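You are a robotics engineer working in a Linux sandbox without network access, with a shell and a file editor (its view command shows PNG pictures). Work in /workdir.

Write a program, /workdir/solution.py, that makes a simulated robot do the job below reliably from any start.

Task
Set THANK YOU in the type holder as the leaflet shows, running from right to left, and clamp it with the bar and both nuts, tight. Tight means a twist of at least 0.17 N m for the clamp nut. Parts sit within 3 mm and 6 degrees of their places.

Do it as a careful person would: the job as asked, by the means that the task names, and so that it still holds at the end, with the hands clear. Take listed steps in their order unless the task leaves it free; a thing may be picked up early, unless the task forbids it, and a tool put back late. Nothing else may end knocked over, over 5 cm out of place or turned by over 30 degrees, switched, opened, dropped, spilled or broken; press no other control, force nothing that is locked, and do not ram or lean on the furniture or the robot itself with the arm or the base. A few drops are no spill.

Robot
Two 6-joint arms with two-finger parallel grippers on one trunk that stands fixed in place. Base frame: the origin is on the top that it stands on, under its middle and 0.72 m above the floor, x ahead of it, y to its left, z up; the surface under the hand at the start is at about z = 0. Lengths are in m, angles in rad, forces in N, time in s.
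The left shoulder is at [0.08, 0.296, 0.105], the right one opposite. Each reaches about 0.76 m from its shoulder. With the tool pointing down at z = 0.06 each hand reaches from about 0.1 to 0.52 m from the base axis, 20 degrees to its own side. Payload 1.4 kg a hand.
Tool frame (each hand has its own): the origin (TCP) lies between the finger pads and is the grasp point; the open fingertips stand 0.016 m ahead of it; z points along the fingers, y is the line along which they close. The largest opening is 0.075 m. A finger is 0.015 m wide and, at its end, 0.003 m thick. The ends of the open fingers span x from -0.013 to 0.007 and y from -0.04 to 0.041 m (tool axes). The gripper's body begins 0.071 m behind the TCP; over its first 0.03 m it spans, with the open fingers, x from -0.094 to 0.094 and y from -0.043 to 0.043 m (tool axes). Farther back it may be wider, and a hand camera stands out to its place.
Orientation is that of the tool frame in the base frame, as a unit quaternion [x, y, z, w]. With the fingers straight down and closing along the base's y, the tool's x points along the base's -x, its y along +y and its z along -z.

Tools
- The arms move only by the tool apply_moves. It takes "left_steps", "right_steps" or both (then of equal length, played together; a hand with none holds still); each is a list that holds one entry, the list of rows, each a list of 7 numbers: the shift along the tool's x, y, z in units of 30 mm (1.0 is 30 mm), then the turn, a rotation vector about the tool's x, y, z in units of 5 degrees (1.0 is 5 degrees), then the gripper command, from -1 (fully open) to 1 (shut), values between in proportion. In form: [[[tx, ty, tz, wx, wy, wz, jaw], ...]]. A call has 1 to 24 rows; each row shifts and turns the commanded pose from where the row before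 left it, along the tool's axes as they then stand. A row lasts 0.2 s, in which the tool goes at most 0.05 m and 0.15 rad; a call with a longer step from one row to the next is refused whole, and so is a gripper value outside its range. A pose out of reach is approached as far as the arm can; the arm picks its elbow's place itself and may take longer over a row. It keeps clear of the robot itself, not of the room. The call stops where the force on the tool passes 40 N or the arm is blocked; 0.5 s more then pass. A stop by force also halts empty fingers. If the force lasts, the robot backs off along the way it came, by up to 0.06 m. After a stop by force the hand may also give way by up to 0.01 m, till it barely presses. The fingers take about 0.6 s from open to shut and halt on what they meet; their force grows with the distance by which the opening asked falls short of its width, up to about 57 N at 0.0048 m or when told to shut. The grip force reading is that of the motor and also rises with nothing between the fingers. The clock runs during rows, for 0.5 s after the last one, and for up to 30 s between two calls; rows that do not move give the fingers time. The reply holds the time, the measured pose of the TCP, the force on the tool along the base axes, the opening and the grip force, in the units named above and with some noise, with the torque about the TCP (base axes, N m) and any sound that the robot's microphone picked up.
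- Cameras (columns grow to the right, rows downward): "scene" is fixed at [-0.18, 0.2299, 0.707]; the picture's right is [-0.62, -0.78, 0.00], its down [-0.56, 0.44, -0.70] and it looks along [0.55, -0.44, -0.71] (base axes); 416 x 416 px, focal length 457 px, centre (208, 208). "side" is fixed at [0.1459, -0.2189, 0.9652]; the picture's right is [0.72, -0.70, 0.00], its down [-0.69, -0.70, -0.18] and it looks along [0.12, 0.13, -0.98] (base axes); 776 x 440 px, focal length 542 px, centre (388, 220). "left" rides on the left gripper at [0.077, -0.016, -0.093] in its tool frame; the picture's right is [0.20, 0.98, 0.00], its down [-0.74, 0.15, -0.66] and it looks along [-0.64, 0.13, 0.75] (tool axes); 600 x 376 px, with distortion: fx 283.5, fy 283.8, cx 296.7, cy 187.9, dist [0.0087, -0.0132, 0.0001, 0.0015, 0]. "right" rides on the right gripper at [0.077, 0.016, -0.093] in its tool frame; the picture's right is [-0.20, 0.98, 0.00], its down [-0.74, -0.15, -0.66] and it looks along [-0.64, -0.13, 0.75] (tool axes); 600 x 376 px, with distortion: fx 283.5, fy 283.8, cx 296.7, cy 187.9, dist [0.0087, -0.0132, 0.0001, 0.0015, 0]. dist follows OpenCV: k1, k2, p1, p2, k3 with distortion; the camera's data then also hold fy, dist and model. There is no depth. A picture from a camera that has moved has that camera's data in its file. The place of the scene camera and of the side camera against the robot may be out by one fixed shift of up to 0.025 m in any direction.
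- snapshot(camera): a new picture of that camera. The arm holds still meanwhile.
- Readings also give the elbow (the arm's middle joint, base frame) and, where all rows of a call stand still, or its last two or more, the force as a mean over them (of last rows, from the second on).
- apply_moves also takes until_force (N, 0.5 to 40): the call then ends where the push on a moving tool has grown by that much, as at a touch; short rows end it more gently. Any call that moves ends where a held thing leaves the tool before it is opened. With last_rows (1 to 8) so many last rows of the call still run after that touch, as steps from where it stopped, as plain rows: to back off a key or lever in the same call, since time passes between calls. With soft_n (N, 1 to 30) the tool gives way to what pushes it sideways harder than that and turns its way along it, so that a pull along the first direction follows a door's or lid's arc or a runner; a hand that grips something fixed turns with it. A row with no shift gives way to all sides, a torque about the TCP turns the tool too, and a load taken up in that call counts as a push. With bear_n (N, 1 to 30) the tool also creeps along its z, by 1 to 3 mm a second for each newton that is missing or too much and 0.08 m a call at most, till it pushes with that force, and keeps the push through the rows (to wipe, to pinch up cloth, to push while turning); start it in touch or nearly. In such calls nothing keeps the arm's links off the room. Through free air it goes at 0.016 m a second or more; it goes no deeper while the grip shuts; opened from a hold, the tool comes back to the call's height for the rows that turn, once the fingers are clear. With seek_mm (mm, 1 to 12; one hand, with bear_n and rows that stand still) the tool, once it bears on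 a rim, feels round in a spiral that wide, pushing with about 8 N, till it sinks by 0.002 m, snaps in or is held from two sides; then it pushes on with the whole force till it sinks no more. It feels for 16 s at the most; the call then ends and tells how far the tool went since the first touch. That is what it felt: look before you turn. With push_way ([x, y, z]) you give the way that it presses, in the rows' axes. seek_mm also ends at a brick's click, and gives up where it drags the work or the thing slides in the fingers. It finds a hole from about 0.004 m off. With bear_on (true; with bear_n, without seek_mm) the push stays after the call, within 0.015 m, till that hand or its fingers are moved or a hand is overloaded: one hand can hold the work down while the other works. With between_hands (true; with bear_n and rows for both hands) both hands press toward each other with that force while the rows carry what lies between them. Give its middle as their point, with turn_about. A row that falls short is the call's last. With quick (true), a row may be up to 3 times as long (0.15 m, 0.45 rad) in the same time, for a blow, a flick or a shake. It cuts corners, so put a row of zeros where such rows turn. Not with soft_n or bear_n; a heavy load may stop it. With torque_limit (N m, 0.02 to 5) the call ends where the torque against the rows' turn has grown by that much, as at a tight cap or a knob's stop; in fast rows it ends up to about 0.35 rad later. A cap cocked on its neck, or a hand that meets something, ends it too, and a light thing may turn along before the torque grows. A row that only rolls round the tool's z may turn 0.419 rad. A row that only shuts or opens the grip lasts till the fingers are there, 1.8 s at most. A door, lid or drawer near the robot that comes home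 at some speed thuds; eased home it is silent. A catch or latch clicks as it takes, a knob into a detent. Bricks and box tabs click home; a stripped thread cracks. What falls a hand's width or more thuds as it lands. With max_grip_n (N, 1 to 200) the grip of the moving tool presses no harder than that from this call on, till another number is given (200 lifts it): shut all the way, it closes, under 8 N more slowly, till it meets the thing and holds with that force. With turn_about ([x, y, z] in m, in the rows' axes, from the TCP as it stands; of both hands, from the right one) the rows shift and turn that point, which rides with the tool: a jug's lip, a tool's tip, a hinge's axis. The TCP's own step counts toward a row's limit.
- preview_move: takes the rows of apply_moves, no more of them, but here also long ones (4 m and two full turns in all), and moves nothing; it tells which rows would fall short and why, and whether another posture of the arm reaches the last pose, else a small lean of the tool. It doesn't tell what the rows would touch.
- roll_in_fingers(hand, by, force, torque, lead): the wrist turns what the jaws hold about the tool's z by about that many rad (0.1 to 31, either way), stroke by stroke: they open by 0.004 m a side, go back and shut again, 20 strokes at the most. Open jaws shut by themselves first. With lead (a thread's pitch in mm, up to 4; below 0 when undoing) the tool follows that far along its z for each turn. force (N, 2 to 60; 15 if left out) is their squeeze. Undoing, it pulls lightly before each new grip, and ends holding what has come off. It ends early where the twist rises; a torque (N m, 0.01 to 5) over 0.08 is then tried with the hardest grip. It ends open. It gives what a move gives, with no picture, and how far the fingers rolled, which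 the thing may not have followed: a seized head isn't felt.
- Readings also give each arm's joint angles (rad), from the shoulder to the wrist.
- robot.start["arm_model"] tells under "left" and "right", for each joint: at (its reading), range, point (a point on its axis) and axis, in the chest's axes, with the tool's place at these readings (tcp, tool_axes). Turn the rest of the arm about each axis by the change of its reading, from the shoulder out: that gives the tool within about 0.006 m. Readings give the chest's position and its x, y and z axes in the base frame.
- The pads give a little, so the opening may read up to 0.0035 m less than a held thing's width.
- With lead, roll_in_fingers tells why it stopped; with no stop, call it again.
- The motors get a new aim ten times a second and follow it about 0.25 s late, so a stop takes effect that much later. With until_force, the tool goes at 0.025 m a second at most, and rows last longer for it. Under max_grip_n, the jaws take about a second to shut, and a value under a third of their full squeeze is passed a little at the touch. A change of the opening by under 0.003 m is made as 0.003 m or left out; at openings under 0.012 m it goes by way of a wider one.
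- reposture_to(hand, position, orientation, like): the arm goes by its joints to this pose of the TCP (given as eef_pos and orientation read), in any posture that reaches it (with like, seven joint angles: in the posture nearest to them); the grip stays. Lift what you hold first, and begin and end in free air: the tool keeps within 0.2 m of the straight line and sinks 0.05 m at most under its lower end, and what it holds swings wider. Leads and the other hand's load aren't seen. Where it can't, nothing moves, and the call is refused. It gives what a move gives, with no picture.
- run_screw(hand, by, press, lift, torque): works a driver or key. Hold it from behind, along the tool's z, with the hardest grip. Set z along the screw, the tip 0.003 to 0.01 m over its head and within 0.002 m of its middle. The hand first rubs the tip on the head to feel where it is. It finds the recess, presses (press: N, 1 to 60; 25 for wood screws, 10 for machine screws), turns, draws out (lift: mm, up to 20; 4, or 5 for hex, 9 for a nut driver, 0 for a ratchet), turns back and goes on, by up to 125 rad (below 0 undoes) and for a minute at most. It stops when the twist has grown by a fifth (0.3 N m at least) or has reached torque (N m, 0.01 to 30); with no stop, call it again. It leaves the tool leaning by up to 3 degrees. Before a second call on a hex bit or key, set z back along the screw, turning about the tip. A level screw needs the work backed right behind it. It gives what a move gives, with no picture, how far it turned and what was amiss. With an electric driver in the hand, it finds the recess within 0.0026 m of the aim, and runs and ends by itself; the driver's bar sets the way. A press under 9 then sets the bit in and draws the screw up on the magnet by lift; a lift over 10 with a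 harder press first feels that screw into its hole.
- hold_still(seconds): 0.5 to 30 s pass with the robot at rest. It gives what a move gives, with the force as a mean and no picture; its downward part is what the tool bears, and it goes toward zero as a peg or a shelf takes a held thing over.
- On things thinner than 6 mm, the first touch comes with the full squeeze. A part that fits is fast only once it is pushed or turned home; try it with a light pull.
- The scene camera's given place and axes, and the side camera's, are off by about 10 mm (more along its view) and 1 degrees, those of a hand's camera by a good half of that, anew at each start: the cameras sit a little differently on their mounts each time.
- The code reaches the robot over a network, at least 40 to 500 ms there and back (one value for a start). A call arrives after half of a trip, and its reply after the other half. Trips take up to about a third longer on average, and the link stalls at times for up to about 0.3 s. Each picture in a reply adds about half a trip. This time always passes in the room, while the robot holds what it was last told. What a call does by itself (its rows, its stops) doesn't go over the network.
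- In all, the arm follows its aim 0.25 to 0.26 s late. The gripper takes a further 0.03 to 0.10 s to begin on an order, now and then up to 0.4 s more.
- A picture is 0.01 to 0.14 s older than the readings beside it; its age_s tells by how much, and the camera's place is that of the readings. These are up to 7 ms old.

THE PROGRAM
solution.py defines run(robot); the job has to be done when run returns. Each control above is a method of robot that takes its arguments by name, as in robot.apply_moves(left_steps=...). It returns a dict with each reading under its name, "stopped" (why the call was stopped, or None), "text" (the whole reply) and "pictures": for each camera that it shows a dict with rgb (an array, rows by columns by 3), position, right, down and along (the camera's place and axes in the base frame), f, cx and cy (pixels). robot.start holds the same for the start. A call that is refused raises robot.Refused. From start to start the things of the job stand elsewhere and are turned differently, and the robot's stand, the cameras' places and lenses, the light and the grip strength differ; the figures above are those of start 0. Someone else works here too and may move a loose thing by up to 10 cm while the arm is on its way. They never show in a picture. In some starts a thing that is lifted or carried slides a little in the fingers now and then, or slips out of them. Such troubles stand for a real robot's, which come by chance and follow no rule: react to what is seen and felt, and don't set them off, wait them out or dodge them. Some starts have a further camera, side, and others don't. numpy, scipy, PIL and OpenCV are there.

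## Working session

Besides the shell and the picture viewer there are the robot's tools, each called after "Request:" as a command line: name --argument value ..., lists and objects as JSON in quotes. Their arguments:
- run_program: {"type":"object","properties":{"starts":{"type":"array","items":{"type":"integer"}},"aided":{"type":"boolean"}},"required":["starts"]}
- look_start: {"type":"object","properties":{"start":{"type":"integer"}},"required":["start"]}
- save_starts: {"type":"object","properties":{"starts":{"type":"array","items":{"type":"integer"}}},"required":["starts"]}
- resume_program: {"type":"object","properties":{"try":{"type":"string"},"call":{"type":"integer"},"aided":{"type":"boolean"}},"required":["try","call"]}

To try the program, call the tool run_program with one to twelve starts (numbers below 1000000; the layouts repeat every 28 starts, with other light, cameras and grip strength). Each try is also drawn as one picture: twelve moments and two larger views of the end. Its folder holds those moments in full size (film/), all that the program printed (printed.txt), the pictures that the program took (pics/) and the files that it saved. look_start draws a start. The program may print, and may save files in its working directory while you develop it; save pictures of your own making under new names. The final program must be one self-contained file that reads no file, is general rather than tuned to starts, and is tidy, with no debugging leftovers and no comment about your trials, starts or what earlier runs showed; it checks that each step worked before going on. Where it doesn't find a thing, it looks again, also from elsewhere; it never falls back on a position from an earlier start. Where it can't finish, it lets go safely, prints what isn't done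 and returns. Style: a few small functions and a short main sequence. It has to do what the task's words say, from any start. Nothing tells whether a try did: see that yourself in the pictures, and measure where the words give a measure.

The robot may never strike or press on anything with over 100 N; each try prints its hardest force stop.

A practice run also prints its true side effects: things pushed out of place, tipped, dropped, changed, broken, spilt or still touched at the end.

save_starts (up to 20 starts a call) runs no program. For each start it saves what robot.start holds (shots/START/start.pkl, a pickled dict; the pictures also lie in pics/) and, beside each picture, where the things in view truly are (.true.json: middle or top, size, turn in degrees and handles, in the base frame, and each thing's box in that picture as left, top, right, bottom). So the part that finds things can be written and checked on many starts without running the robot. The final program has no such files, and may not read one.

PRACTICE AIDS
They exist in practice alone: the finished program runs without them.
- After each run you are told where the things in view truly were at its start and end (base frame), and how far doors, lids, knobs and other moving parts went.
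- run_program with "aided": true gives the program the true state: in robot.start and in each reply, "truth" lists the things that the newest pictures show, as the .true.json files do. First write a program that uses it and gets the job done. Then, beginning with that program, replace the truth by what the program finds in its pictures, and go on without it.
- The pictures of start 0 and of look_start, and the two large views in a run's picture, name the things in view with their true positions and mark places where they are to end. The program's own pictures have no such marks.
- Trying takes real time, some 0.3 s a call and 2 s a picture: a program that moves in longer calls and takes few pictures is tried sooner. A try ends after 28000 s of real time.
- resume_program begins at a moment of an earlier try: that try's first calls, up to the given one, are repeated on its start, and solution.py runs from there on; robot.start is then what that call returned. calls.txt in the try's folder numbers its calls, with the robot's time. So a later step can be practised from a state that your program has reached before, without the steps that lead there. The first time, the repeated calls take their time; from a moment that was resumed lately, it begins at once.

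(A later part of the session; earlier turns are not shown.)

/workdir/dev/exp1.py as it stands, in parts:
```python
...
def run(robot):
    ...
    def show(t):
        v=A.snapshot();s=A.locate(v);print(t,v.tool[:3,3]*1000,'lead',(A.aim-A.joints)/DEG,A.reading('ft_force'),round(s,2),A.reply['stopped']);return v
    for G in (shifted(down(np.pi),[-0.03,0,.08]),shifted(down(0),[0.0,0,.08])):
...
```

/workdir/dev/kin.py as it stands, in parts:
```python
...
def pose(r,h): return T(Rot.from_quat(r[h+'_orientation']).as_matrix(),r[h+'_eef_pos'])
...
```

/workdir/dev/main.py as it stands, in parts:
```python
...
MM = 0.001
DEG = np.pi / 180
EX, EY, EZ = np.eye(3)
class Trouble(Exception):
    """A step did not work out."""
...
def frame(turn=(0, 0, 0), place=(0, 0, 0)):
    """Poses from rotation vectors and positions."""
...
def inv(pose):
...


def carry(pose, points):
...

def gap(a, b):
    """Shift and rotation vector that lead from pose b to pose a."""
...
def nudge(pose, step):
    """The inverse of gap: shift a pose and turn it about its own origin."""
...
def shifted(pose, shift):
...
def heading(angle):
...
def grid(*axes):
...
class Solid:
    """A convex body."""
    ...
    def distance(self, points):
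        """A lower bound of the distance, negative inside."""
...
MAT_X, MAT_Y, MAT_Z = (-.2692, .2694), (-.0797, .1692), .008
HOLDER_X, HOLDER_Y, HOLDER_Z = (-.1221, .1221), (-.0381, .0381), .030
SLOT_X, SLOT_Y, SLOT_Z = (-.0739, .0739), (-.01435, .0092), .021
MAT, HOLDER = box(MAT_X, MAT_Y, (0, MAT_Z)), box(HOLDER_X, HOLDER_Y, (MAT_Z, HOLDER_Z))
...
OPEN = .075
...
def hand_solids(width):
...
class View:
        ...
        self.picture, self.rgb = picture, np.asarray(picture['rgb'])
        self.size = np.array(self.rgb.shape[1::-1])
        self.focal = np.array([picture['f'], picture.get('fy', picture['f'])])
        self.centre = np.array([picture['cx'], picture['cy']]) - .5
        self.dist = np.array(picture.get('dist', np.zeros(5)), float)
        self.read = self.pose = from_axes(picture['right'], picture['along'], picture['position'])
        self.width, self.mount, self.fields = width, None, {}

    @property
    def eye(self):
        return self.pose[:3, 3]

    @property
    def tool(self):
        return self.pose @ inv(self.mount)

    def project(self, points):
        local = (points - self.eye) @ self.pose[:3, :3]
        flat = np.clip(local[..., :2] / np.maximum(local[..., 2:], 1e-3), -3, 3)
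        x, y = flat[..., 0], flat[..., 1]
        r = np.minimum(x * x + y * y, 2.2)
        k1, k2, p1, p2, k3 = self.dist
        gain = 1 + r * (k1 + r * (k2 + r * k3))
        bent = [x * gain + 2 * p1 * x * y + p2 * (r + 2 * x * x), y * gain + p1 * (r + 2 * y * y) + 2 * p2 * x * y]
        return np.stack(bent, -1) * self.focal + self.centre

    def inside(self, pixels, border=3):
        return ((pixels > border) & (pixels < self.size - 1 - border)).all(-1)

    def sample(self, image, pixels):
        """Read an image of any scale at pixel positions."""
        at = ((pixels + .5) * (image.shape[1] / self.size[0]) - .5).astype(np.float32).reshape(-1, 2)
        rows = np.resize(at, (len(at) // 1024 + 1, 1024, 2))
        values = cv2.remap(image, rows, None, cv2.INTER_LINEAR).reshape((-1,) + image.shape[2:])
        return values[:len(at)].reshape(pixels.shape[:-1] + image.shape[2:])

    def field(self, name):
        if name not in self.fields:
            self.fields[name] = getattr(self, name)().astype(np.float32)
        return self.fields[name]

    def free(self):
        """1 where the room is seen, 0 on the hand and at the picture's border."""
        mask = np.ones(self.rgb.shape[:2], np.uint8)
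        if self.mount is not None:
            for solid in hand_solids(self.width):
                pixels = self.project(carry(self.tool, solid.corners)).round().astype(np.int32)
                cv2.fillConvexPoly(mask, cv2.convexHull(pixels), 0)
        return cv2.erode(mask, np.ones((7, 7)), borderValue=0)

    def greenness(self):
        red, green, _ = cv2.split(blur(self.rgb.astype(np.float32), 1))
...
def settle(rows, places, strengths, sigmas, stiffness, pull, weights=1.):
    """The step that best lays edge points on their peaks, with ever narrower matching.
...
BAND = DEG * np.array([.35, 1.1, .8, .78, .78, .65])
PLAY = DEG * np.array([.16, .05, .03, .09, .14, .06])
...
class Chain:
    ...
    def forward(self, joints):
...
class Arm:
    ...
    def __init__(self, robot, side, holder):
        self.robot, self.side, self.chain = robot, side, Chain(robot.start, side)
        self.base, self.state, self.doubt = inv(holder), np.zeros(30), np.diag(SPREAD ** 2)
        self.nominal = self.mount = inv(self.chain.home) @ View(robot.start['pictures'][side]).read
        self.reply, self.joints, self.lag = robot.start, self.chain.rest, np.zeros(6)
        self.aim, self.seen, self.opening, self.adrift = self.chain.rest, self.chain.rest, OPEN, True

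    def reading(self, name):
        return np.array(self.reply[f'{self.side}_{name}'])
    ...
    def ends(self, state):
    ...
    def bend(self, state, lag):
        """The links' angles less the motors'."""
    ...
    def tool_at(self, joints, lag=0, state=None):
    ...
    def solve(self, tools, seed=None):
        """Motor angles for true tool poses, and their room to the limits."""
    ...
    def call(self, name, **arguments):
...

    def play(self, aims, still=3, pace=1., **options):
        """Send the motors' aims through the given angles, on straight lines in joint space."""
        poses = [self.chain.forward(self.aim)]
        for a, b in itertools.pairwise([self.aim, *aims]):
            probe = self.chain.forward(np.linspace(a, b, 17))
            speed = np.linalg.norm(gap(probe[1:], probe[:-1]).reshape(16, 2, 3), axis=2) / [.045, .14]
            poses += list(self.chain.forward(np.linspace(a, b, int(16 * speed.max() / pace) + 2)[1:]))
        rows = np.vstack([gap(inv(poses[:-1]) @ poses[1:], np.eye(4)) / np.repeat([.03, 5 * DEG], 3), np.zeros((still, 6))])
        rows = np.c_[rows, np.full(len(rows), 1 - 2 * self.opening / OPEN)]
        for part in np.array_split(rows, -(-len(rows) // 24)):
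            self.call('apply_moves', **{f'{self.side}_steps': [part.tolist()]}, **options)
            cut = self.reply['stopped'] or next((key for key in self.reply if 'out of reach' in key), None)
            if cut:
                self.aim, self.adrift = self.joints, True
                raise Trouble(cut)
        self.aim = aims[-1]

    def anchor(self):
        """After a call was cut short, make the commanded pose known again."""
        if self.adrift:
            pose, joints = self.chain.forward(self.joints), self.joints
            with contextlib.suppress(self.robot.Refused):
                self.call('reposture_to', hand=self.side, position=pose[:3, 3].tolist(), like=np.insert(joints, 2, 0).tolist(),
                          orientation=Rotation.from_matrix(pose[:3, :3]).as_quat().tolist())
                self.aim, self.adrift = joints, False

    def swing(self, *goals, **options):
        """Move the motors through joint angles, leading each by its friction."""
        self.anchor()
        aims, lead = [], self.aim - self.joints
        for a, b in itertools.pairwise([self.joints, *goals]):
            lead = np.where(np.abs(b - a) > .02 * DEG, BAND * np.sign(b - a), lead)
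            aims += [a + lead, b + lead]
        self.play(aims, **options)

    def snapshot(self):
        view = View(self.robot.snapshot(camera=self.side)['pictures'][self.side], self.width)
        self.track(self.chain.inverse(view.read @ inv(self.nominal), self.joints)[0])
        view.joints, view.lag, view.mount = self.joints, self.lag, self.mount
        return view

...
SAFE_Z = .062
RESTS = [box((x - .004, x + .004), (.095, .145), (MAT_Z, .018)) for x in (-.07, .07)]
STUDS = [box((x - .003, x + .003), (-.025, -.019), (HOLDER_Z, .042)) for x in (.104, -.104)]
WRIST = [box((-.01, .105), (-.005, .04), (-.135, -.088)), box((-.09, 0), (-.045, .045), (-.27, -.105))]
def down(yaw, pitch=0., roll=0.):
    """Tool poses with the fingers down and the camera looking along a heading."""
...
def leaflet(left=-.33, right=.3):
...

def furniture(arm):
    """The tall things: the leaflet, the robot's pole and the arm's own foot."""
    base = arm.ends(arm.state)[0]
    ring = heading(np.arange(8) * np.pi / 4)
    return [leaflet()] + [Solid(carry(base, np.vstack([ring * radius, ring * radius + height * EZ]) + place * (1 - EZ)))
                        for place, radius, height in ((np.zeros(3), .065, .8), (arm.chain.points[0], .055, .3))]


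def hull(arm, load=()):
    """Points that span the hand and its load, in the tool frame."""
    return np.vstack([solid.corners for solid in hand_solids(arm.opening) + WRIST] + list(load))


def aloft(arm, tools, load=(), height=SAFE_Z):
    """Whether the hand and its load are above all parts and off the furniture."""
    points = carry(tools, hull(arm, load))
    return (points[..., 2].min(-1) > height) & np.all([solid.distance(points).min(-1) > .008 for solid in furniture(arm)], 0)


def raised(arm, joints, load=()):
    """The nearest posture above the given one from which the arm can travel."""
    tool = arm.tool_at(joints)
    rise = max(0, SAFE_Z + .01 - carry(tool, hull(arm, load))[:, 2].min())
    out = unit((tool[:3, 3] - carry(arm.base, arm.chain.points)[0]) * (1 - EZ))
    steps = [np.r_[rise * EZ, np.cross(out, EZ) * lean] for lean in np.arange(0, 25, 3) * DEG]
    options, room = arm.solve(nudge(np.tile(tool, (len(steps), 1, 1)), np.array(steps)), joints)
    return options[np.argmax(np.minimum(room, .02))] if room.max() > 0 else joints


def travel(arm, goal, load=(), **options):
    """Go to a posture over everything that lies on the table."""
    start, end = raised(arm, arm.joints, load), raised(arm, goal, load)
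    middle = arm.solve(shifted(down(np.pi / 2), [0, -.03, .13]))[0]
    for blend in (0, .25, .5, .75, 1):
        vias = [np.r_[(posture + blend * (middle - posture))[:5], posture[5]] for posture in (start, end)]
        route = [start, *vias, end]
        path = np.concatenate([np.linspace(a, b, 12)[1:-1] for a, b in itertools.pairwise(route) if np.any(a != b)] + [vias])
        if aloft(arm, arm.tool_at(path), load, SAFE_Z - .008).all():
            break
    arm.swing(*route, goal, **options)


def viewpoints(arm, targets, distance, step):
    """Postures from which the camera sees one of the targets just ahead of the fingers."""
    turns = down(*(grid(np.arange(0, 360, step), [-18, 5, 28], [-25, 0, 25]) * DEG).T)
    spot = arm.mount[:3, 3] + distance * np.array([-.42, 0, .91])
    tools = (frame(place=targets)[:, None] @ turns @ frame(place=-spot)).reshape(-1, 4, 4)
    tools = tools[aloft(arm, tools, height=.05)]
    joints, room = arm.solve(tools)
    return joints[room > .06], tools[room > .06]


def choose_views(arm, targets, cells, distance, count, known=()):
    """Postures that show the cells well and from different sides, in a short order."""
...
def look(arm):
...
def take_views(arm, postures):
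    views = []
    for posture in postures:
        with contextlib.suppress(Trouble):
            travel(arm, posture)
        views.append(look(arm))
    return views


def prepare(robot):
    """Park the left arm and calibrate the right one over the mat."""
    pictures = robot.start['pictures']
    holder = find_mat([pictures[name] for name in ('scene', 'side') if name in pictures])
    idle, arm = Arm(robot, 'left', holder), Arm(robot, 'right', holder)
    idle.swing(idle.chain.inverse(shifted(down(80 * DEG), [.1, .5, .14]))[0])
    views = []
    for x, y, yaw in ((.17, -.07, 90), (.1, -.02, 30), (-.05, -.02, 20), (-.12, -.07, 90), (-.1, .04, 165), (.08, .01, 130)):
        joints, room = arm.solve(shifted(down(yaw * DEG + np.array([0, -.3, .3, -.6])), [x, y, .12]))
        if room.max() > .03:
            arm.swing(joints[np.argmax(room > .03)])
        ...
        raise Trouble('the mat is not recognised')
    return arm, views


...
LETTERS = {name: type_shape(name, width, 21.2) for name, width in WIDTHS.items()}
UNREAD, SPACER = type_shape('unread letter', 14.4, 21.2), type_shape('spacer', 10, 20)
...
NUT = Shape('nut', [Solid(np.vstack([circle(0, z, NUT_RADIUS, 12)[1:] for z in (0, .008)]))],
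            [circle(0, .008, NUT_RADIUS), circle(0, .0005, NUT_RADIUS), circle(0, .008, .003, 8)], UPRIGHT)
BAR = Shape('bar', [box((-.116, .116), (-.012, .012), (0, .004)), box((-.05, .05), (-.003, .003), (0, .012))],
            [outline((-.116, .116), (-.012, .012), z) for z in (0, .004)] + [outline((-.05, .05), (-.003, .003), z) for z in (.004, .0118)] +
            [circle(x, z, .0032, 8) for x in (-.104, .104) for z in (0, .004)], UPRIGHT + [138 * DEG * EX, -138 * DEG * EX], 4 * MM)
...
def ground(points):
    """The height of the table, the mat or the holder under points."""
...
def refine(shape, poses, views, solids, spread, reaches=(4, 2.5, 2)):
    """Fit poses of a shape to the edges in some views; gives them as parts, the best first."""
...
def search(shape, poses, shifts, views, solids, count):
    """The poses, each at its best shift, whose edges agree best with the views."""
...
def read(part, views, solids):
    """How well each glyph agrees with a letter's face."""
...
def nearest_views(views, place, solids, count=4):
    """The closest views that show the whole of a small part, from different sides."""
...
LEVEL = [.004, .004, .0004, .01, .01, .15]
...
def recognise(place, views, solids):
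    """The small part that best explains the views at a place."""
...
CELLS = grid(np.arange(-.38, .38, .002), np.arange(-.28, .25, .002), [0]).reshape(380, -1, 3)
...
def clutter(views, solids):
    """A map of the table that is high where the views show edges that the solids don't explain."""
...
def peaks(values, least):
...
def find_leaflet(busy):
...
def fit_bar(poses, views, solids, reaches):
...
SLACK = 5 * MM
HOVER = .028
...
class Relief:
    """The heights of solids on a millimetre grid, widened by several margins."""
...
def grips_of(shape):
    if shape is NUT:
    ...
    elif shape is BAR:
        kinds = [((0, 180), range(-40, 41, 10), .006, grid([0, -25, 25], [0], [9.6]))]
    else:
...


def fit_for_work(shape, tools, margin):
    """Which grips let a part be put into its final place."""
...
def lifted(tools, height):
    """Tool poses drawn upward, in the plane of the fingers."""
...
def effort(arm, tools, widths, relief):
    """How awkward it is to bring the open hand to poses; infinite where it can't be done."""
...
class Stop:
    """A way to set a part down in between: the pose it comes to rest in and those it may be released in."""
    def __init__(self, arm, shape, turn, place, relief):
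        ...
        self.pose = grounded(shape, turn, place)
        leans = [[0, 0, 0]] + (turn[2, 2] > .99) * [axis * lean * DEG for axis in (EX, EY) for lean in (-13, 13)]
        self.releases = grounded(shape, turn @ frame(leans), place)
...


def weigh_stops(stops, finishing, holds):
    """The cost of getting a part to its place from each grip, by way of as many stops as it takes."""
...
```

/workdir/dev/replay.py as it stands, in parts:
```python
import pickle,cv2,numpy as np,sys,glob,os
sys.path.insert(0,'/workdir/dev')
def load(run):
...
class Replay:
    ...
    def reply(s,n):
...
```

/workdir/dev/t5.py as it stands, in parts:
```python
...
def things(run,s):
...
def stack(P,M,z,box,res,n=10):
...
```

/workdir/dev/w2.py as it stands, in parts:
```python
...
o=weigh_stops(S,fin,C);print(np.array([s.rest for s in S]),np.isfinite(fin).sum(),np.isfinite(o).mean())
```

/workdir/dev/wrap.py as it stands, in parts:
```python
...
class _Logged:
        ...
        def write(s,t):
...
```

```bash
cd /workdir && python3 - <<'E'
def sub(p,*pairs):
    p='/workdir/src/'+p;s=open(p).read()
    for a,b in zip(pairs[::2],pairs[1::2]):
        assert a in s,(p,a[:60]);s=s.replace(a,b)
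    open(p,'w').write(s)
open('/workdir/dev/ed.py','w').write('''def sub(p,*pairs):
    p='/workdir/src/'+p;s=open(p).read()
    for a,b in zip(pairs[::2],pairs[1::2]):
        assert a in s,(p,a[:60]);s=s.replace(a,b)
    open(p,'w').write(s)
def cut(p,a,b,new=''):
    p='/workdir/src/'+p;s=open(p).read();i=s.index(a);j=s.index(b,i) if b else len(s)
    open(p,'w').write(s[:i]+new+s[j:])
''')
import sys;sys.path.insert(0,'/workdir/dev')
from ed import *
sub('f_grips.py',"leans = [[0, 0, 0]] + (turn[2, 2] > .99) * [axis * lean * DEG for axis in (EX, EY) for lean in (-13, 13)]",
"leans = np.vstack([np.zeros(3), EX, -EX, EY, -EY])[:5 if turn[2, 2] > .99 else 1] * 13 * DEG",
"grid([0, -25, 25], [0], [9.6])","grid([0, -25, 25], [0], [9.6, 11])")
cut('c_arm.py',"    def play(self, aims","    def anchor(self)",'''    def rows(self, aims):
        """The rows of a move that takes the motors' aims through the given angles."""
        poses = self.chain.forward(np.vstack([self.aim, aims]))
        rows = gap(inv(poses[:-1]) @ poses[1:], np.eye(4)) / np.repeat([.03, 5 * DEG], 3)
        return np.c_[rows, np.full(len(rows), 1 - 2 * self.opening / OPEN)]

    def between(self, aims, pace=1.):
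        """Joint angles a row apart, on straight lines through the given ones."""
        steps = []
        for a, b in itertools.pairwise([self.aim, *aims]):
            probe = self.chain.forward(np.linspace(a, b, 17))
            speed = np.linalg.norm(gap(probe[1:], probe[:-1]).reshape(16, 2, 3), axis=2) / [.045, .14]
            steps += list(np.linspace(a, b, int(16 * speed.max() / pace) + 2)[1:])
        return steps

    def allows(self, *goals):
        """Whether the arm can go through the postures without meeting the robot."""
        self.anchor()
        steps = self.between(goals)
        rows = self.rows([part[-1] for part in np.array_split(steps, min(24, len(steps)))])
        with contextlib.suppress(self.robot.Refused):
            return 'every row is in reach' in self.robot.preview_move(**{f'{self.side}_steps': [rows.tolist()]})['text']
        return False

    def play(self, aims, pace=1., **options):
        """Send the motors' aims through the given angles and let the arm settle."""
        rows = self.rows(self.between(aims, pace) + 3 * [aims[-1]])
        for part in np.array_split(rows, -(-len(rows) // 24)):
            self.call('apply_moves', **{f'{self.side}_steps': [part.tolist()]}, **options)
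            cut = self.reply['stopped'] or next((key for key in self.reply if 'out of reach' in key), None)
            if cut:
                self.aim, self.adrift = self.joints, True
                raise Trouble(cut)
        self.aim = aims[-1]

    def grip(self, opening):
        self.opening = opening
        self.play([self.aim])

''')
cut('c_arm.py',"    def swing(self","    def snapshot(self)",'''    @property
    def posture(self):
        """The joint angles, less the play that the last move has taken up."""
        return self.joints + self.bend(self.state, self.lag) - self.bend(self.state, 0)

    def swing(self, *goals, **options):
        """Move through postures, leading each motor by its friction."""
        self.anchor()
        aims, lead = [], self.aim - self.posture
        for a, b in itertools.pairwise([self.posture, *goals]):
            lead = np.where(np.abs(b - a) > .05 * DEG, (BAND + PLAY) * np.sign(b - a), lead)
            aims += [a + lead, b + lead]
        self.play(aims, **options)

    def postures(self, tools):
        joints, room = self.solve(np.asarray(tools), self.joints)
        if np.any(room < 0):
            raise Trouble('a pose is out of reach')
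        return joints

    def follow(self, *tools, **options):
        self.swing(*self.postures(tools), **options)

    def reach(self, tool, within=MM, tries=5):
        """Bring the tool to a pose in free air, and push on the joints that stick short of it."""
        goal = self.postures(tool)
        self.swing(goal)
        for _ in range(tries):
            print('  miss', gap(self.tool, tool) * np.repeat([1000, 57.3], 3), (goal - self.posture) / DEG, (self.aim - self.posture) / DEG)  #DEV
            if np.linalg.norm(gap(tool, self.tool) * [1, 1, 1, .03, .03, .03]) < within:
                break
            miss, lead = goal - self.posture, self.aim - self.posture
            aim = np.where(miss * lead > 0, self.aim + miss, goal + BAND * np.sign(miss))
            self.play([np.where(np.abs(miss) > .1 * DEG, aim, self.aim)])

''')
sub('c_arm.py',"        self.aim, self.seen, self.opening, self.adrift = self.chain.rest, self.chain.rest, OPEN, True\n",
"        self.aim, self.seen, self.opening, self.adrift = self.chain.rest, self.chain.rest, OPEN, True\n        self.walls = []\n")
cut('d_motion.py',"def furniture(arm)","def raised(",'''def furniture(arm):
    """The robot's pole and the arm's own foot."""
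    base = arm.ends(arm.state)[0]
    ring = heading(np.arange(8) * np.pi / 4)
    return [Solid(carry(base, np.vstack([ring * radius, ring * radius + height * EZ]) + place * (1 - EZ)))
            for place, radius, height in ((np.zeros(3), .065, .8), (arm.chain.points[0], .055, .3))]


def hull(arm, load=()):
    """Points that span the hand and its load, in the tool frame."""
    return np.vstack([solid.corners for solid in hand_solids(max(arm.opening, arm.width)) + WRIST] + list(load))


def aloft(arm, tools, load=(), height=SAFE_Z):
    """Whether the hand and its load are above all parts and off the tall things."""
    points = carry(tools, hull(arm, load))
    return (points[..., 2].min(-1) > height) & np.all([solid.distance(points).min(-1) > .008 for solid in arm.walls], 0)


''')
cut('d_motion.py',"def travel(","def viewpoints(",'''def travel(arm, goal, load=(), then=()):
    """Go to a posture over everything that lies on the table, if the postures after it are allowed too."""
    start, end = raised(arm, arm.joints, load), raised(arm, goal, load)
    middle = arm.solve(shifted(down(np.pi / 2), [0, -.03, .13]))[0]
    for blend in (0, .25, .5, .75, 1):
        vias = [np.r_[(posture + blend * (middle - posture))[:5], posture[5]] for posture in (start, end)]
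        route = [start, *vias, end]
        path = np.concatenate([np.linspace(a, b, 12)[1:-1] for a, b in itertools.pairwise(route) if np.any(a != b)] + [vias])
        if (blend == 1 or aloft(arm, arm.tool_at(path), load, SAFE_Z - .008).all()) and arm.allows(*route, goal, *then):
            return arm.swing(*route, goal)
    raise Trouble('there is no way to a pose')


''')
sub('d_motion.py','''        with contextlib.suppress(Trouble):
            travel(arm, posture)
        views.append(look(arm))
''','''        with contextlib.suppress(Trouble):
            travel(arm, posture)
            views.append(look(arm))
''',"    return arm, views\n","    arm.walls = [leaflet(), *furniture(arm)]\n    return arm, views\n")
E
cat > src/g_bench.py <<'E'


# ---------------------------------------------------------------- what lies on the table

FIXED = [HOLDER, *RESTS, *STUDS]
TABLE = grid(np.arange(-.32, .33, .03), np.arange(-.23, .22, .03), [.015])


class Bench:
    """The arm and what it knows of the table."""

    def __init__(self, arm):
        self.arm, self.parts = arm, []

    def solids(self, but=None):
        return FIXED + [solid for part in self.parts if part is not but for solid in part.solids]

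    def relief(self, but=None):
        return Relief([MAT, *self.solids(but), *self.arm.walls])

    def survey(self, views):
        arm = self.arm
        targets = grid(np.linspace(-.27, .27, 7), np.linspace(-.17, .17, 5), [.015])
        views = views + take_views(arm, choose_views(arm, targets, TABLE, .21, 16, views))
        busy = clutter(views, FIXED)
        arm.walls[0] = find_leaflet(busy)
        mask = np.all([solid.distance(CELLS) > .01 for solid in arm.walls], 0)
        self.parts = [fit_bar(frame(place=[[0, .12, .018]]), views, FIXED, (6, 3, 2))[0]]
        for place in peaks(clutter(views, self.solids()) * mask, .07):
            near = nearest_views(views, place, FIXED)
            if near and len(self.parts) < 14 and all(np.linalg.norm(part.middle - place) > .016 for part in self.parts):
                part = recognise(place, near, self.solids())[0]
                print(part.shape.name, part.middle * 1000, round(part.score), round(part.support, 2))  #DEV
                if part.score > 35 and part.support > .5:
                    self.parts.append(part)

    def sight(self, part, view):
        """Correct a part's pose by a close view."""
        turns = nudge(np.tile(part.pose, (7, 1, 1)), np.outer(np.arange(-3, 4) * 6 * DEG, np.eye(6)[5]))
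        solids = self.solids(part)
        poses = search(part.shape, turns, grid(*[np.arange(-8, 9) * MM] * 2, [0]), [view], solids, 2)
        found = refine(part.shape, np.vstack([poses, part.pose[None]]), [view], solids, LEVEL)[0]
        print('sight', part.shape.name, gap(found.pose, part.pose) * np.repeat([1000, 57.3], 3), round(found.score), round(found.support, 2), round(view.support, 2))  #DEV
        if found.support < .45:
            raise Trouble(f'the {part.shape.name} is not where it was')
        part.pose = found.pose
E
cat > src/h_hands.py <<'E'


# ---------------------------------------------------------------- picking and placing

IN_HAND = [.003, .0005, .002, .03, .15, .03]


def hold_of(arm, part, grip):
    """Look at the held part; gives the tool's pose on it."""
    view = copy.copy(look(arm))
    view.pose = view.mount
    slides = np.zeros((15, 6))
    slides[:, [0, 4]] = grid([0, -.003, .003], [0, -.12, .12, -.3, .3])
    found = refine(part.shape, nudge(np.tile(inv(grip), (15, 1, 1)), slides), [view], [], IN_HAND, (5, 3, 2))[0]
    print('hold', part.shape.name, gap(found.pose, inv(grip)) * np.repeat([1000, 57.3], 3), round(found.score), round(found.support, 2), arm.width)  #DEV
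    if arm.width < 2 * MM or found.support < .35:
        raise Trouble(f'the {part.shape.name} is not in the hand')
    return inv(found.pose)


def grasp(bench, part, grip, width):
    """Pick a part up; gives the tool's pose on it."""
    arm = bench.arm
    arm.opening = width + 2 * SLACK
    hover, low = arm.solve(np.stack([lifted(part.pose @ grip, HOVER), part.pose @ grip]))[0]
    travel(arm, hover, then=[low])
    bench.sight(part, look(arm))
    arm.reach(lifted(part.pose @ grip, .012), 2 * MM)
    bench.sight(part, look(arm))
    arm.reach(part.pose @ grip)
    arm.grip(0)
    grip = inv(part.pose) @ arm.tool
    arm.follow(shifted(arm.tool, HOVER * EZ))
    return hold_of(arm, part, grip)


def load_of(part, grip):
    return [carry(inv(grip), part.shape.corners)]


def let_go(arm, slack=4 * MM):
    arm.grip(arm.width + 2 * slack)
    arm.follow(lifted(arm.tool, HOVER))


def set_down(arm, part, grip, release, rest):
    """Put the held part on the mat."""
    travel(arm, arm.solve(shifted(release, .02 * EZ) @ grip)[0], load_of(part, grip))
    grip = hold_of(arm, part, grip)
    arm.reach(shifted(release, .004 * EZ) @ grip, 2 * MM)
    arm.follow(shifted(release, -MM * EZ) @ grip)
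    let_go(arm)
    part.pose = rest


def free_place(bench, part):
    """The roomiest place for a small part between the holder and the mat's far edge."""
    places = grid(np.arange(-.2, .21, .01), np.arange(.065, .15, .01), [MAT_Z])
    room = np.min([solid.distance(places + .006 * EZ) for solid in bench.solids(part)], 0)
    return places[np.argmax(np.minimum(room, .035) - .05 * np.linalg.norm(places - [0, .07, 0], axis=1))]


def finishing(arm, shape, goals, tools, widths, margin):
    """For each goal and grip, the effort of putting a part there."""
    relief, fit = Relief(arm.walls), fit_for_work(shape, tools, margin)
    return np.array([np.where(fit, effort(arm, goal @ tools, widths, relief), np.inf) for goal in goals])


def fetch(bench, part, goals):
    """Get a part into the hand so that it can be put at one of the goals, regripping as needed.

    Gives the tool's pose on the part, and the goal.
    """
    arm, shape = bench.arm, part.shape
    tools, widths, holds = grips_of(shape)
    onward, stops = finishing(arm, shape, goals, tools, widths, 1.5 * MM).min(0), []
    for _ in range(5):
        relief = bench.relief(part)
        taking = effort(arm, part.pose @ tools, widths, relief) + holds
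        if not stops and (taking + onward).min() > 5:
            stops = stops_for(bench, part, relief)
            onward = weigh_stops(stops, onward, holds)
        best = np.argmin(taking + onward)
        print('fetch', shape.name, 'cost', taking[best], onward[best], 'tool z', (part.pose @ tools[best])[:3, 2], tools[best][:3, 3] * 1000)  #DEV
        if not np.isfinite(taking[best] + onward[best]):
            raise Trouble(f'there is no way to grip the {shape.name}')
        grip = grasp(bench, part, tools[best], widths[best])
        costs = finishing(arm, shape, goals, grip[None], widths[[best]], 0)[:, 0]
        if np.isfinite(costs).any():
            return grip, goals[costs.argmin()]
        if not stops:
            stops = stops_for(bench, part, relief)
            onward = weigh_stops(stops, onward, holds)
        options = [(cost + stop.rest, release, stop.pose) for stop in stops for cost, release in
                   zip(effort(arm, stop.releases @ grip, np.full(5, widths[best]), relief) + stop.penalties, stop.releases)]
        set_down(arm, part, grip, *min(options, key=lambda option: option[0])[1:])
    raise Trouble(f'the {shape.name} could not be gripped well')


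def stops_for(bench, part, relief):
    place, rests = free_place(bench, part), part.shape.rests[:1 if part.pose[2, 2] > .7 else 4]
    return [Stop(bench.arm, part.shape, frame(yaw * DEG * EZ) @ rest, place, relief) for rest in rests for yaw in range(0, 360, 30)]
E
cat > src/i_job.py <<'E'


# ---------------------------------------------------------------- the job

ROW = [SPACER, *map(LETTERS.get, 'THANK'), SPACER, *map(LETTERS.get, 'YOU'), SPACER]
ROW_X = SLOT_X[1] - np.cumsum([shape.width for shape in ROW]) + [shape.width / 2 for shape in ROW]


def seat_type(bench, part, x, last):
    """Tip a type into the slot foot first, square it on the wall, and push it up to its neighbour."""
    arm = bench.arm
    grip, goal = fetch(bench, part, [frame(place=[x, np.mean(SLOT_Y), SLOT_Z])])

    def tool(along_slot, off_wall, over_rim, tilt=0):
        foot = np.array([x, SLOT_Y[0], HOLDER_Z]) + MM * np.array([along_slot, off_wall, over_rim])
        return frame(tilt * DEG * EX, foot) @ frame(place=.0115 * EY) @ grip

    travel(arm, arm.solve(tool(-6, 3, 18, 12))[0], load_of(part, grip))
    grip = hold_of(arm, part, grip)
    arm.reach(tool(-6, 3, 3, 12))
    grip = hold_of(arm, part, grip)
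    side = 1 if last else -6
    if last:
        arm.follow(tool(2, 3, 3, 12))
    for step in ((side, 3, -3.5, 12), (side, -2, -3.5, 12), (side, -1.5, -4, 0), (side, -.5, -8, 0), (3, 0, -8, 0), (0, 0, -9.5, 0)):
        arm.follow(tool(*step), pace=.3)
        print(' step', step, gap(arm.tool, tool(*step)) * np.repeat([1000, 57.3], 3), arm.reading('ft_force'))  #DEV
    let_go(arm)
    part.pose = goal
    bench.sight(part, look(arm))


def run(robot):
    arm, views = prepare(robot)
    bench = Bench(arm)
    bench.survey(views)
    for k, (shape, x) in enumerate(zip(ROW, ROW_X)):
        checkpoint(bench, k)  #DEV
        part = min((part for part in bench.parts if part.shape is shape and ground(part.middle) != SLOT_Z), key=lambda part: np.linalg.norm(part.middle))
        seat_type(bench, part, x, k == len(ROW) - 1)
E
cat > dev/build.py <<'E'
import sys,glob,re
src=''.join(open(f).read() for f in sorted(glob.glob('/workdir/src/*.py')))
open('/workdir/dev/main.py','w').write(src+'\ndef checkpoint(*a):pass\n')
clean=''.join(l for l in src.splitlines(True) if not l.rstrip().endswith('#DEV'))
mode=sys.argv[1] if len(sys.argv)>1 else 'main'
if mode=='final': open('/workdir/solution.py','w').write(clean)
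elif mode!='none':
    exp='' if mode=='main' else open(f'/workdir/dev/{mode}.py').read()
    wrap=open('/workdir/dev/wrap.py').read()
    open('/workdir/solution.py','w').write(src+'\n'+exp+'\n'+wrap)
print(len(clean.splitlines()),'lines')
E
cat >> dev/wrap.py <<'E'
_SH={s.name:s for s in [*LETTERS.values(),UNREAD,SPACER,NUT,BAR]}
def checkpoint(bench,tag):
    class P(_pk.Pickler):
        def persistent_id(s,o): return 'robot' if isinstance(o,_Logged) else o.name if isinstance(o,Shape) else None
    with open(f'state_{tag}.pkl','wb') as f:P(f).dump(bench)
    print('CHECKPOINT',tag,'call',bench.arm.robot.n,'t',bench.arm.reply.get('time_s'))
def restore(robot,path):
    class U(_pk.Unpickler):
        def persistent_load(s,k): return robot if k=='robot' else _SH[k]
    return U(open(path,'rb')).load()
E
cd dev && python3 build.py main && python3 w2.py 2>&1 | tail -3
```

```text
1281 lines
bar 36 36 0.01
3.397773504257202
[4.5  8.69 8.69 8.69 8.69 4.5  4.5  4.69 5.36 5.54 5.13 4.5   inf  inf  inf  inf  inf  inf  inf  inf  inf  inf  inf  inf] 6 0.3836363636363636
```

Request:
run_program --starts '[7,24]'

```text
start 7: the program ran to its end; ended at 113 s after 66 calls; force stops 0; side effects: none; picture: runs/013_start7/film.png
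truly, at the start (base frame, m): type holder middle [0.311, -0.113, 0.025], turned -45.0 degrees; blank spacer middle [0.101, -0.121, 0.01], turned -80.0 degrees; letter t type middle [0.512, -0.29, 0.02], turned 174.0 degrees; letter h type middle [0.203, 0.019, 0.02], turned -45.0 degrees; letter a type middle [0.401, -0.263, 0.02], turned -45.0 degrees; letter n type middle [0.451, -0.151, 0.02], turned -25.0 degrees; letter k type middle [0.168, 0.055, 0.02], turned -45.0 degrees; blank spacer middle [0.21, 0.097, 0.018], turned -45.0 degrees; letter y type middle [0.461, -0.322, 0.02], turned 92.0 degrees; letter o type middle [0.161, -0.023, 0.02], turned -45.0 degrees; letter u type middle [0.265, 0.048, 0.02], turned 44.0 degrees; blank spacer middle [0.433, -0.214, 0.018], turned 15.0 degrees; clamp bar middle [0.396, -0.028, 0.024], turned -45.0 degrees; clamp nut middle [0.312, 0.148, 0.004], turned -36.0 degrees; clamp nut middle [0.503, -0.087, 0.012], turned -99.0 degrees; foil type project board middle [0.343, -0.081, 0.009], turned -45.0 degrees
truly, at the end (base frame, m): type holder middle [0.311, -0.113, 0.025], turned -45.0 degrees; blank spacer middle [0.101, -0.121, 0.01], turned -80.0 degrees; letter t type middle [0.512, -0.29, 0.02], turned 174.0 degrees; letter h type middle [0.203, 0.019, 0.02], turned -45.0 degrees; letter a type middle [0.401, -0.263, 0.02], turned -45.0 degrees; letter n type middle [0.451, -0.151, 0.02], turned -25.0 degrees; letter k type middle [0.168, 0.055, 0.02], turned -45.0 degrees; blank spacer middle [0.21, 0.097, 0.018], turned -45.0 degrees; letter y type middle [0.461, -0.322, 0.02], turned 92.0 degrees; letter o type middle [0.161, -0.023, 0.02], turned -45.0 degrees; letter u type middle [0.265, 0.048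, 0.02], turned 44.0 degrees; blank spacer middle [0.433, -0.214, 0.018], turned 15.0 degrees; clamp bar middle [0.396, -0.028, 0.024], turned -45.0 degrees; clamp nut middle [0.312, 0.148, 0.004], turned -36.0 degrees; clamp nut middle [0.503, -0.087, 0.012], turned -99.0 degrees; foil type project board middle [0.343, -0.081, 0.009], turned -45.0 degrees
Traceback (most recent call last):
  File "solution.py", line 1318, in run
    try: _run(lg)
         ~~~~^^^^
  File "solution.py", line 1286, in run
    checkpoint(bench, k)  #DEV
    ~~~~~~~~~~^^^^^^^^^^
  File "solution.py", line 1326, in checkpoint
    with open(f'state_{tag}.pkl','wb') as f:P(f).dump(bench)
                                            ~~~~~~~~~^^^^^^^
_pickle.PicklingError: Can't pickle <class '<run_path>.Bench'>: import of module '<run_path>' failed
real 150 cpu 76 | _pickle.PicklingError: Can't pickle <class '<run_path>.Bench'>: import of module '<run_path>' failed

start 24: the program ran to its end; ended at 117 s after 67 calls; force stops 0; side effects: none; picture: runs/013_start24/film.png
truly, at the start (base frame, m): type holder middle [0.311, -0.113, 0.025], turned -45.0 degrees; blank spacer middle [0.139, -0.11, 0.01], turned 143.0 degrees; letter t type middle [0.479, -0.256, 0.02], turned -45.0 degrees; letter h type middle [0.203, 0.019, 0.02], turned -45.0 degrees; letter a type middle [0.392, -0.248, 0.02], turned -20.0 degrees; letter n type middle [0.494, -0.213, 0.02], turned 6.0 degrees; letter k type middle [0.168, 0.055, 0.02], turned -45.0 degrees; blank spacer middle [0.21, 0.097, 0.018], turned -45.0 degrees; letter y type middle [0.474, -0.328, 0.02], turned 124.0 degrees; letter o type middle [0.161, -0.023, 0.02], turned -45.0 degrees; letter u type middle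 [0.263, 0.028, 0.02], turned -150.0 degrees; blank spacer middle [0.592, -0.204, 0.018], turned 149.0 degrees; clamp bar middle [0.396, -0.028, 0.024], turned -45.0 degrees; clamp nut middle [0.315, 0.149, 0.004], turned -122.0 degrees; clamp nut middle [0.488, -0.088, 0.012], turned 53.0 degrees; foil type project board middle [0.343, -0.081, 0.009], turned -45.0 degrees
truly, at the end (base frame, m): type holder middle [0.311, -0.113, 0.025], turned -45.0 degrees; blank spacer middle [0.139, -0.11, 0.01], turned 143.0 degrees; letter t type middle [0.479, -0.256, 0.02], turned -45.0 degrees; letter h type middle [0.203, 0.019, 0.02], turned -45.0 degrees; letter a type middle [0.392, -0.248, 0.02], turned -20.0 degrees; letter n type middle [0.494, -0.213, 0.02], turned 6.0 degrees; letter k type middle [0.168, 0.055, 0.02], turned -45.0 degrees; blank spacer middle [0.21, 0.097, 0.018], turned -45.0 degrees; letter y type middle [0.474, -0.328, 0.02], turned 124.0 degrees; letter o type middle [0.161, -0.023, 0.02], turned -45.0 degrees; letter u type middle [0.263, 0.028, 0.02], turned -150.0 degrees; blank spacer middle [0.592, -0.204, 0.018], turned 149.0 degrees; clamp bar middle [0.396, -0.028, 0.024], turned -45.0 degrees; clamp nut middle [0.315, 0.149, 0.004], turned -122.0 degrees; clamp nut middle [0.488, -0.088, 0.012], turned 53.0 degrees; foil type project board middle [0.343, -0.081, 0.009], turned -45.0 degrees
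Traceback (most recent call last):
  File "solution.py", line 1318, in run
    try: _run(lg)
         ~~~~^^^^
  File "solution.py", line 1286, in run
    checkpoint(bench, k)  #DEV
    ~~~~~~~~~~^^^^^^^^^^
  File "solution.py", line 1326, in checkpoint
    with open(f'state_{tag}.pkl','wb') as f:P(f).dump(bench)
                                            ~~~~~~~~~^^^^^^^
_pickle.PicklingError: Can't pickle <class '<run_path>.Bench'>: import of module '<run_path>' failed
real 95 cpu 21 | _pickle.PicklingError: Can't pickle <class '<run_path>.Bench'>: import of module '<run_path>' failed
```

```bash
cd /workdir && python3 - <<'E'
s=open('dev/wrap.py').read()
s=s.replace("else o.name if isinstance(o,Shape) else None","else o.name if isinstance(o,Shape) else o.__name__ if isinstance(o,type) and globals().get(o.__name__) is o and o is not Rotation else None")
s=s.replace("else _SH[k]","else _SH.get(k) or globals()[k]")
open('dev/wrap.py','w').write(s)
E
python3 dev/build.py main; head -40 runs/013_start7/out.txt | cut -c1-100; python3 -c "import threadpoolctl" ; env | grep -i thread
```

```text
1281 lines
[66] K [-219.94   17.43   19.31] 142 0.72
[66] O [-170.03  -42.64   19.11] 161 0.7
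[66] H [-169.91   17.39   19.2 ] 156 0.74
[66] U [-146.56   81.84   19.36] 136 0.71
[66] N [126.    71.56  19.25] 136 0.72
[66] A [170.23 -42.62  18.91] 145 0.72
[66] spacer [157.16  14.73  17.9 ] 109 0.79
[66] Y [254.   -42.32  19.02] 134 0.74
[66] nut [-183.89  183.14    6.34] 10 0.44
[66] spacer [-219.74   77.56   18.09] 90 0.73
[66] spacer [-142.64 -154.42   10.21] 105 0.75
[66] nut [117.44 153.93  12.29] 66 0.82
[66] T [267.76  16.72  19.3 ] 96 0.69
[66] spacer [384.47 238.18   5.01] 2 0.37
[66] unread letter [-365.37 -175.34   15.19] 8 0.49
[66] unread letter [ -95.74 -233.92    7.41] 8 0.47
[66] unread letter [-334.49 -232.28   15.14] -3 0.32
[66] unread letter [-122.92 -256.59   10.37] 0 0.35
[66] spacer [-354.4  -187.65   10.62] 2 0.37
[66] spacer [-387.04 -231.46    9.91] -4 0.25
[66] spacer [-31.29 106.7   23.25] -13 0.28
[66] spacer [-263.51  -68.89    9.52] -8 0.31
[66] spacer [-317.49 -239.85   11.22] -5 0.29
[66] spacer [-12.21 111.62  15.74] 1 0.35
[66] spacer [-287.88 -229.85    9.23] -4 0.31
[66] spacer [-305.42 -254.7    15.55] -15 0.14
[66] spacer [ -51.28 -260.53   11.5 ] -4 0.3
[66] spacer [-367.3  -107.06   10.39] -9 0.27
[66] spacer [ -6.09 110.02  11.99] -9 0.23
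[66] spacer [ 22.61 178.32  15.19] -7 0.31
[66] spacer [-62.41  98.44  13.16] -1 0.35
[66] unread letter [-42.43 134.29  16.77] 10 0.43
[66] spacer [282.38  54.11   8.55] -6 0.31
[66] unread letter [ 56.12 176.42  18.54] -3 0.34
[66] spacer [104.97 110.69  16.96] -3 0.33
[66] spacer [-38.41 127.    19.29] 21 0.58
[66] nut [187.79 163.42   8.28] 11 0.53
[66] spacer [-89.35 137.39  18.19] 3 0.37
[66] spacer [-281.87  -65.01    3.47] -6 0.32
[66] spacer [-97.64 111.25  16.81] -11 0.28Traceback (most recent call last):
  File "<string>", line 1, in <module>
    import threadpoolctl
ModuleNotFoundError: No module named 'threadpoolctl'
```

Request:
run_program --starts '[7,24]'

```text
start 7: the program ran to its end; ended at 867 s after 522 calls; force stops 0; side effects: none; picture: runs/014_start7/film.png
truly, at the start (base frame, m): type holder middle [0.311, -0.113, 0.025], turned -45.0 degrees; blank spacer middle [0.101, -0.121, 0.01], turned -80.0 degrees; letter t type middle [0.512, -0.29, 0.02], turned 174.0 degrees; letter h type middle [0.203, 0.019, 0.02], turned -45.0 degrees; letter a type middle [0.401, -0.263, 0.02], turned -45.0 degrees; letter n type middle [0.451, -0.151, 0.02], turned -25.0 degrees; letter k type middle [0.168, 0.055, 0.02], turned -45.0 degrees; blank spacer middle [0.21, 0.097, 0.018], turned -45.0 degrees; letter y type middle [0.461, -0.322, 0.02], turned 92.0 degrees; letter o type middle [0.161, -0.023, 0.02], turned -45.0 degrees; letter u type middle [0.265, 0.048, 0.02], turned 44.0 degrees; blank spacer middle [0.433, -0.214, 0.018], turned 15.0 degrees; clamp bar middle [0.396, -0.028, 0.024], turned -45.0 degrees; clamp nut middle [0.312, 0.148, 0.004], turned -36.0 degrees; clamp nut middle [0.503, -0.087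, 0.012], turned -99.0 degrees; foil type project board middle [0.343, -0.081, 0.009], turned -45.0 degrees
truly, at the end (base frame, m): type holder middle [0.311, -0.113, 0.025], turned -45.0 degrees; blank spacer middle [0.3, -0.106, 0.03], turned -45.0 degrees; letter t type middle [0.35, -0.156, 0.032], turned -45.0 degrees; letter h type middle [0.341, -0.146, 0.032], turned -45.0 degrees; letter a type middle [0.33, -0.135, 0.032], turned -45.0 degrees; letter n type middle [0.319, -0.124, 0.032], turned -45.0 degrees; letter k type middle [0.309, -0.114, 0.032], turned -45.0 degrees; blank spacer middle [0.262, -0.067, 0.03], turned -45.0 degrees; letter y type middle [0.292, -0.097, 0.032], turned -45.0 degrees; letter o type middle [0.281, -0.087, 0.032], turned -45.0 degrees; letter u type middle [0.27, -0.076, 0.032], turned -45.0 degrees; blank spacer middle [0.358, -0.164, 0.03], turned -45.0 degrees; clamp bar middle [0.396, -0.028, 0.024], turned -45.0 degrees; clamp nut middle [0.312, 0.148, 0.004], turned -36.0 degrees; clamp nut middle [0.503, -0.087, 0.012], turned -99.0 degrees; foil type project board middle [0.343, -0.081, 0.009], turned -45.0 degrees
real 902 cpu 64 | [522] sight spacer [ 0.2  -0.16 -0.07  0.16  0.01 -1.04] 9 0.58 0.66

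start 24: the program ran to its end; ended at 837 s after 506 calls; force stops 0; side effects: none; picture: runs/014_start24/film.png
truly, at the start (base frame, m): type holder middle [0.311, -0.113, 0.025], turned -45.0 degrees; blank spacer middle [0.139, -0.11, 0.01], turned 143.0 degrees; letter t type middle [0.479, -0.256, 0.02], turned -45.0 degrees; letter h type middle [0.203, 0.019, 0.02], turned -45.0 degrees; letter a type middle [0.392, -0.248, 0.02], turned -20.0 degrees; letter n type middle [0.494, -0.213, 0.02], turned 6.0 degrees; letter k type middle [0.168, 0.055, 0.02], turned -45.0 degrees; blank spacer middle [0.21, 0.097, 0.018], turned -45.0 degrees; letter y type middle [0.474, -0.328, 0.02], turned 124.0 degrees; letter o type middle [0.161, -0.023, 0.02], turned -45.0 degrees; letter u type middle [0.263, 0.028, 0.02], turned -150.0 degrees; blank spacer middle [0.592, -0.204, 0.018], turned 149.0 degrees; clamp bar middle [0.396, -0.028, 0.024], turned -45.0 degrees; clamp nut middle [0.315, 0.149, 0.004], turned -122.0 degrees; clamp nut middle [0.488, -0.088, 0.012], turned 53.0 degrees; foil type project board middle [0.343, -0.081, 0.009], turned -45.0 degrees
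truly, at the end (base frame, m): type holder middle [0.311, -0.113, 0.025], turned -45.0 degrees; blank spacer middle [0.358, -0.164, 0.03], turned -45.0 degrees; letter t type middle [0.35, -0.156, 0.032], turned -45.0 degrees; letter h type middle [0.34, -0.146, 0.032], turned -45.0 degrees; letter a type middle [0.33, -0.135, 0.032], turned -45.0 degrees; letter n type middle [0.319, -0.124, 0.032], turned -45.0 degrees; letter k type middle [0.308, -0.114, 0.032], turned -45.0 degrees; blank spacer middle [0.3, -0.106, 0.03], turned -45.0 degrees; letter y type middle [0.291, -0.097, 0.032], turned -45.0 degrees; letter o type middle [0.281, -0.087, 0.032], turned -45.0 degrees; letter u type middle [0.27, -0.076, 0.032], turned -45.0 degrees; blank spacer middle [0.262, -0.067, 0.03], turned -45.0 degrees; clamp bar middle [0.396, -0.028, 0.024], turned -45.0 degrees; clamp nut middle [0.315, 0.149, 0.004], turned -122.0 degrees; clamp nut middle [0.488, -0.088, 0.012], turned 53.0 degrees; foil type project board middle [0.343, -0.081, 0.009], turned -45.0 degrees
real 878 cpu 65 | [506] sight spacer [ 0.2   0.22 -0.13  0.28  0.05 -0.08] 10 0.6 0.67
```

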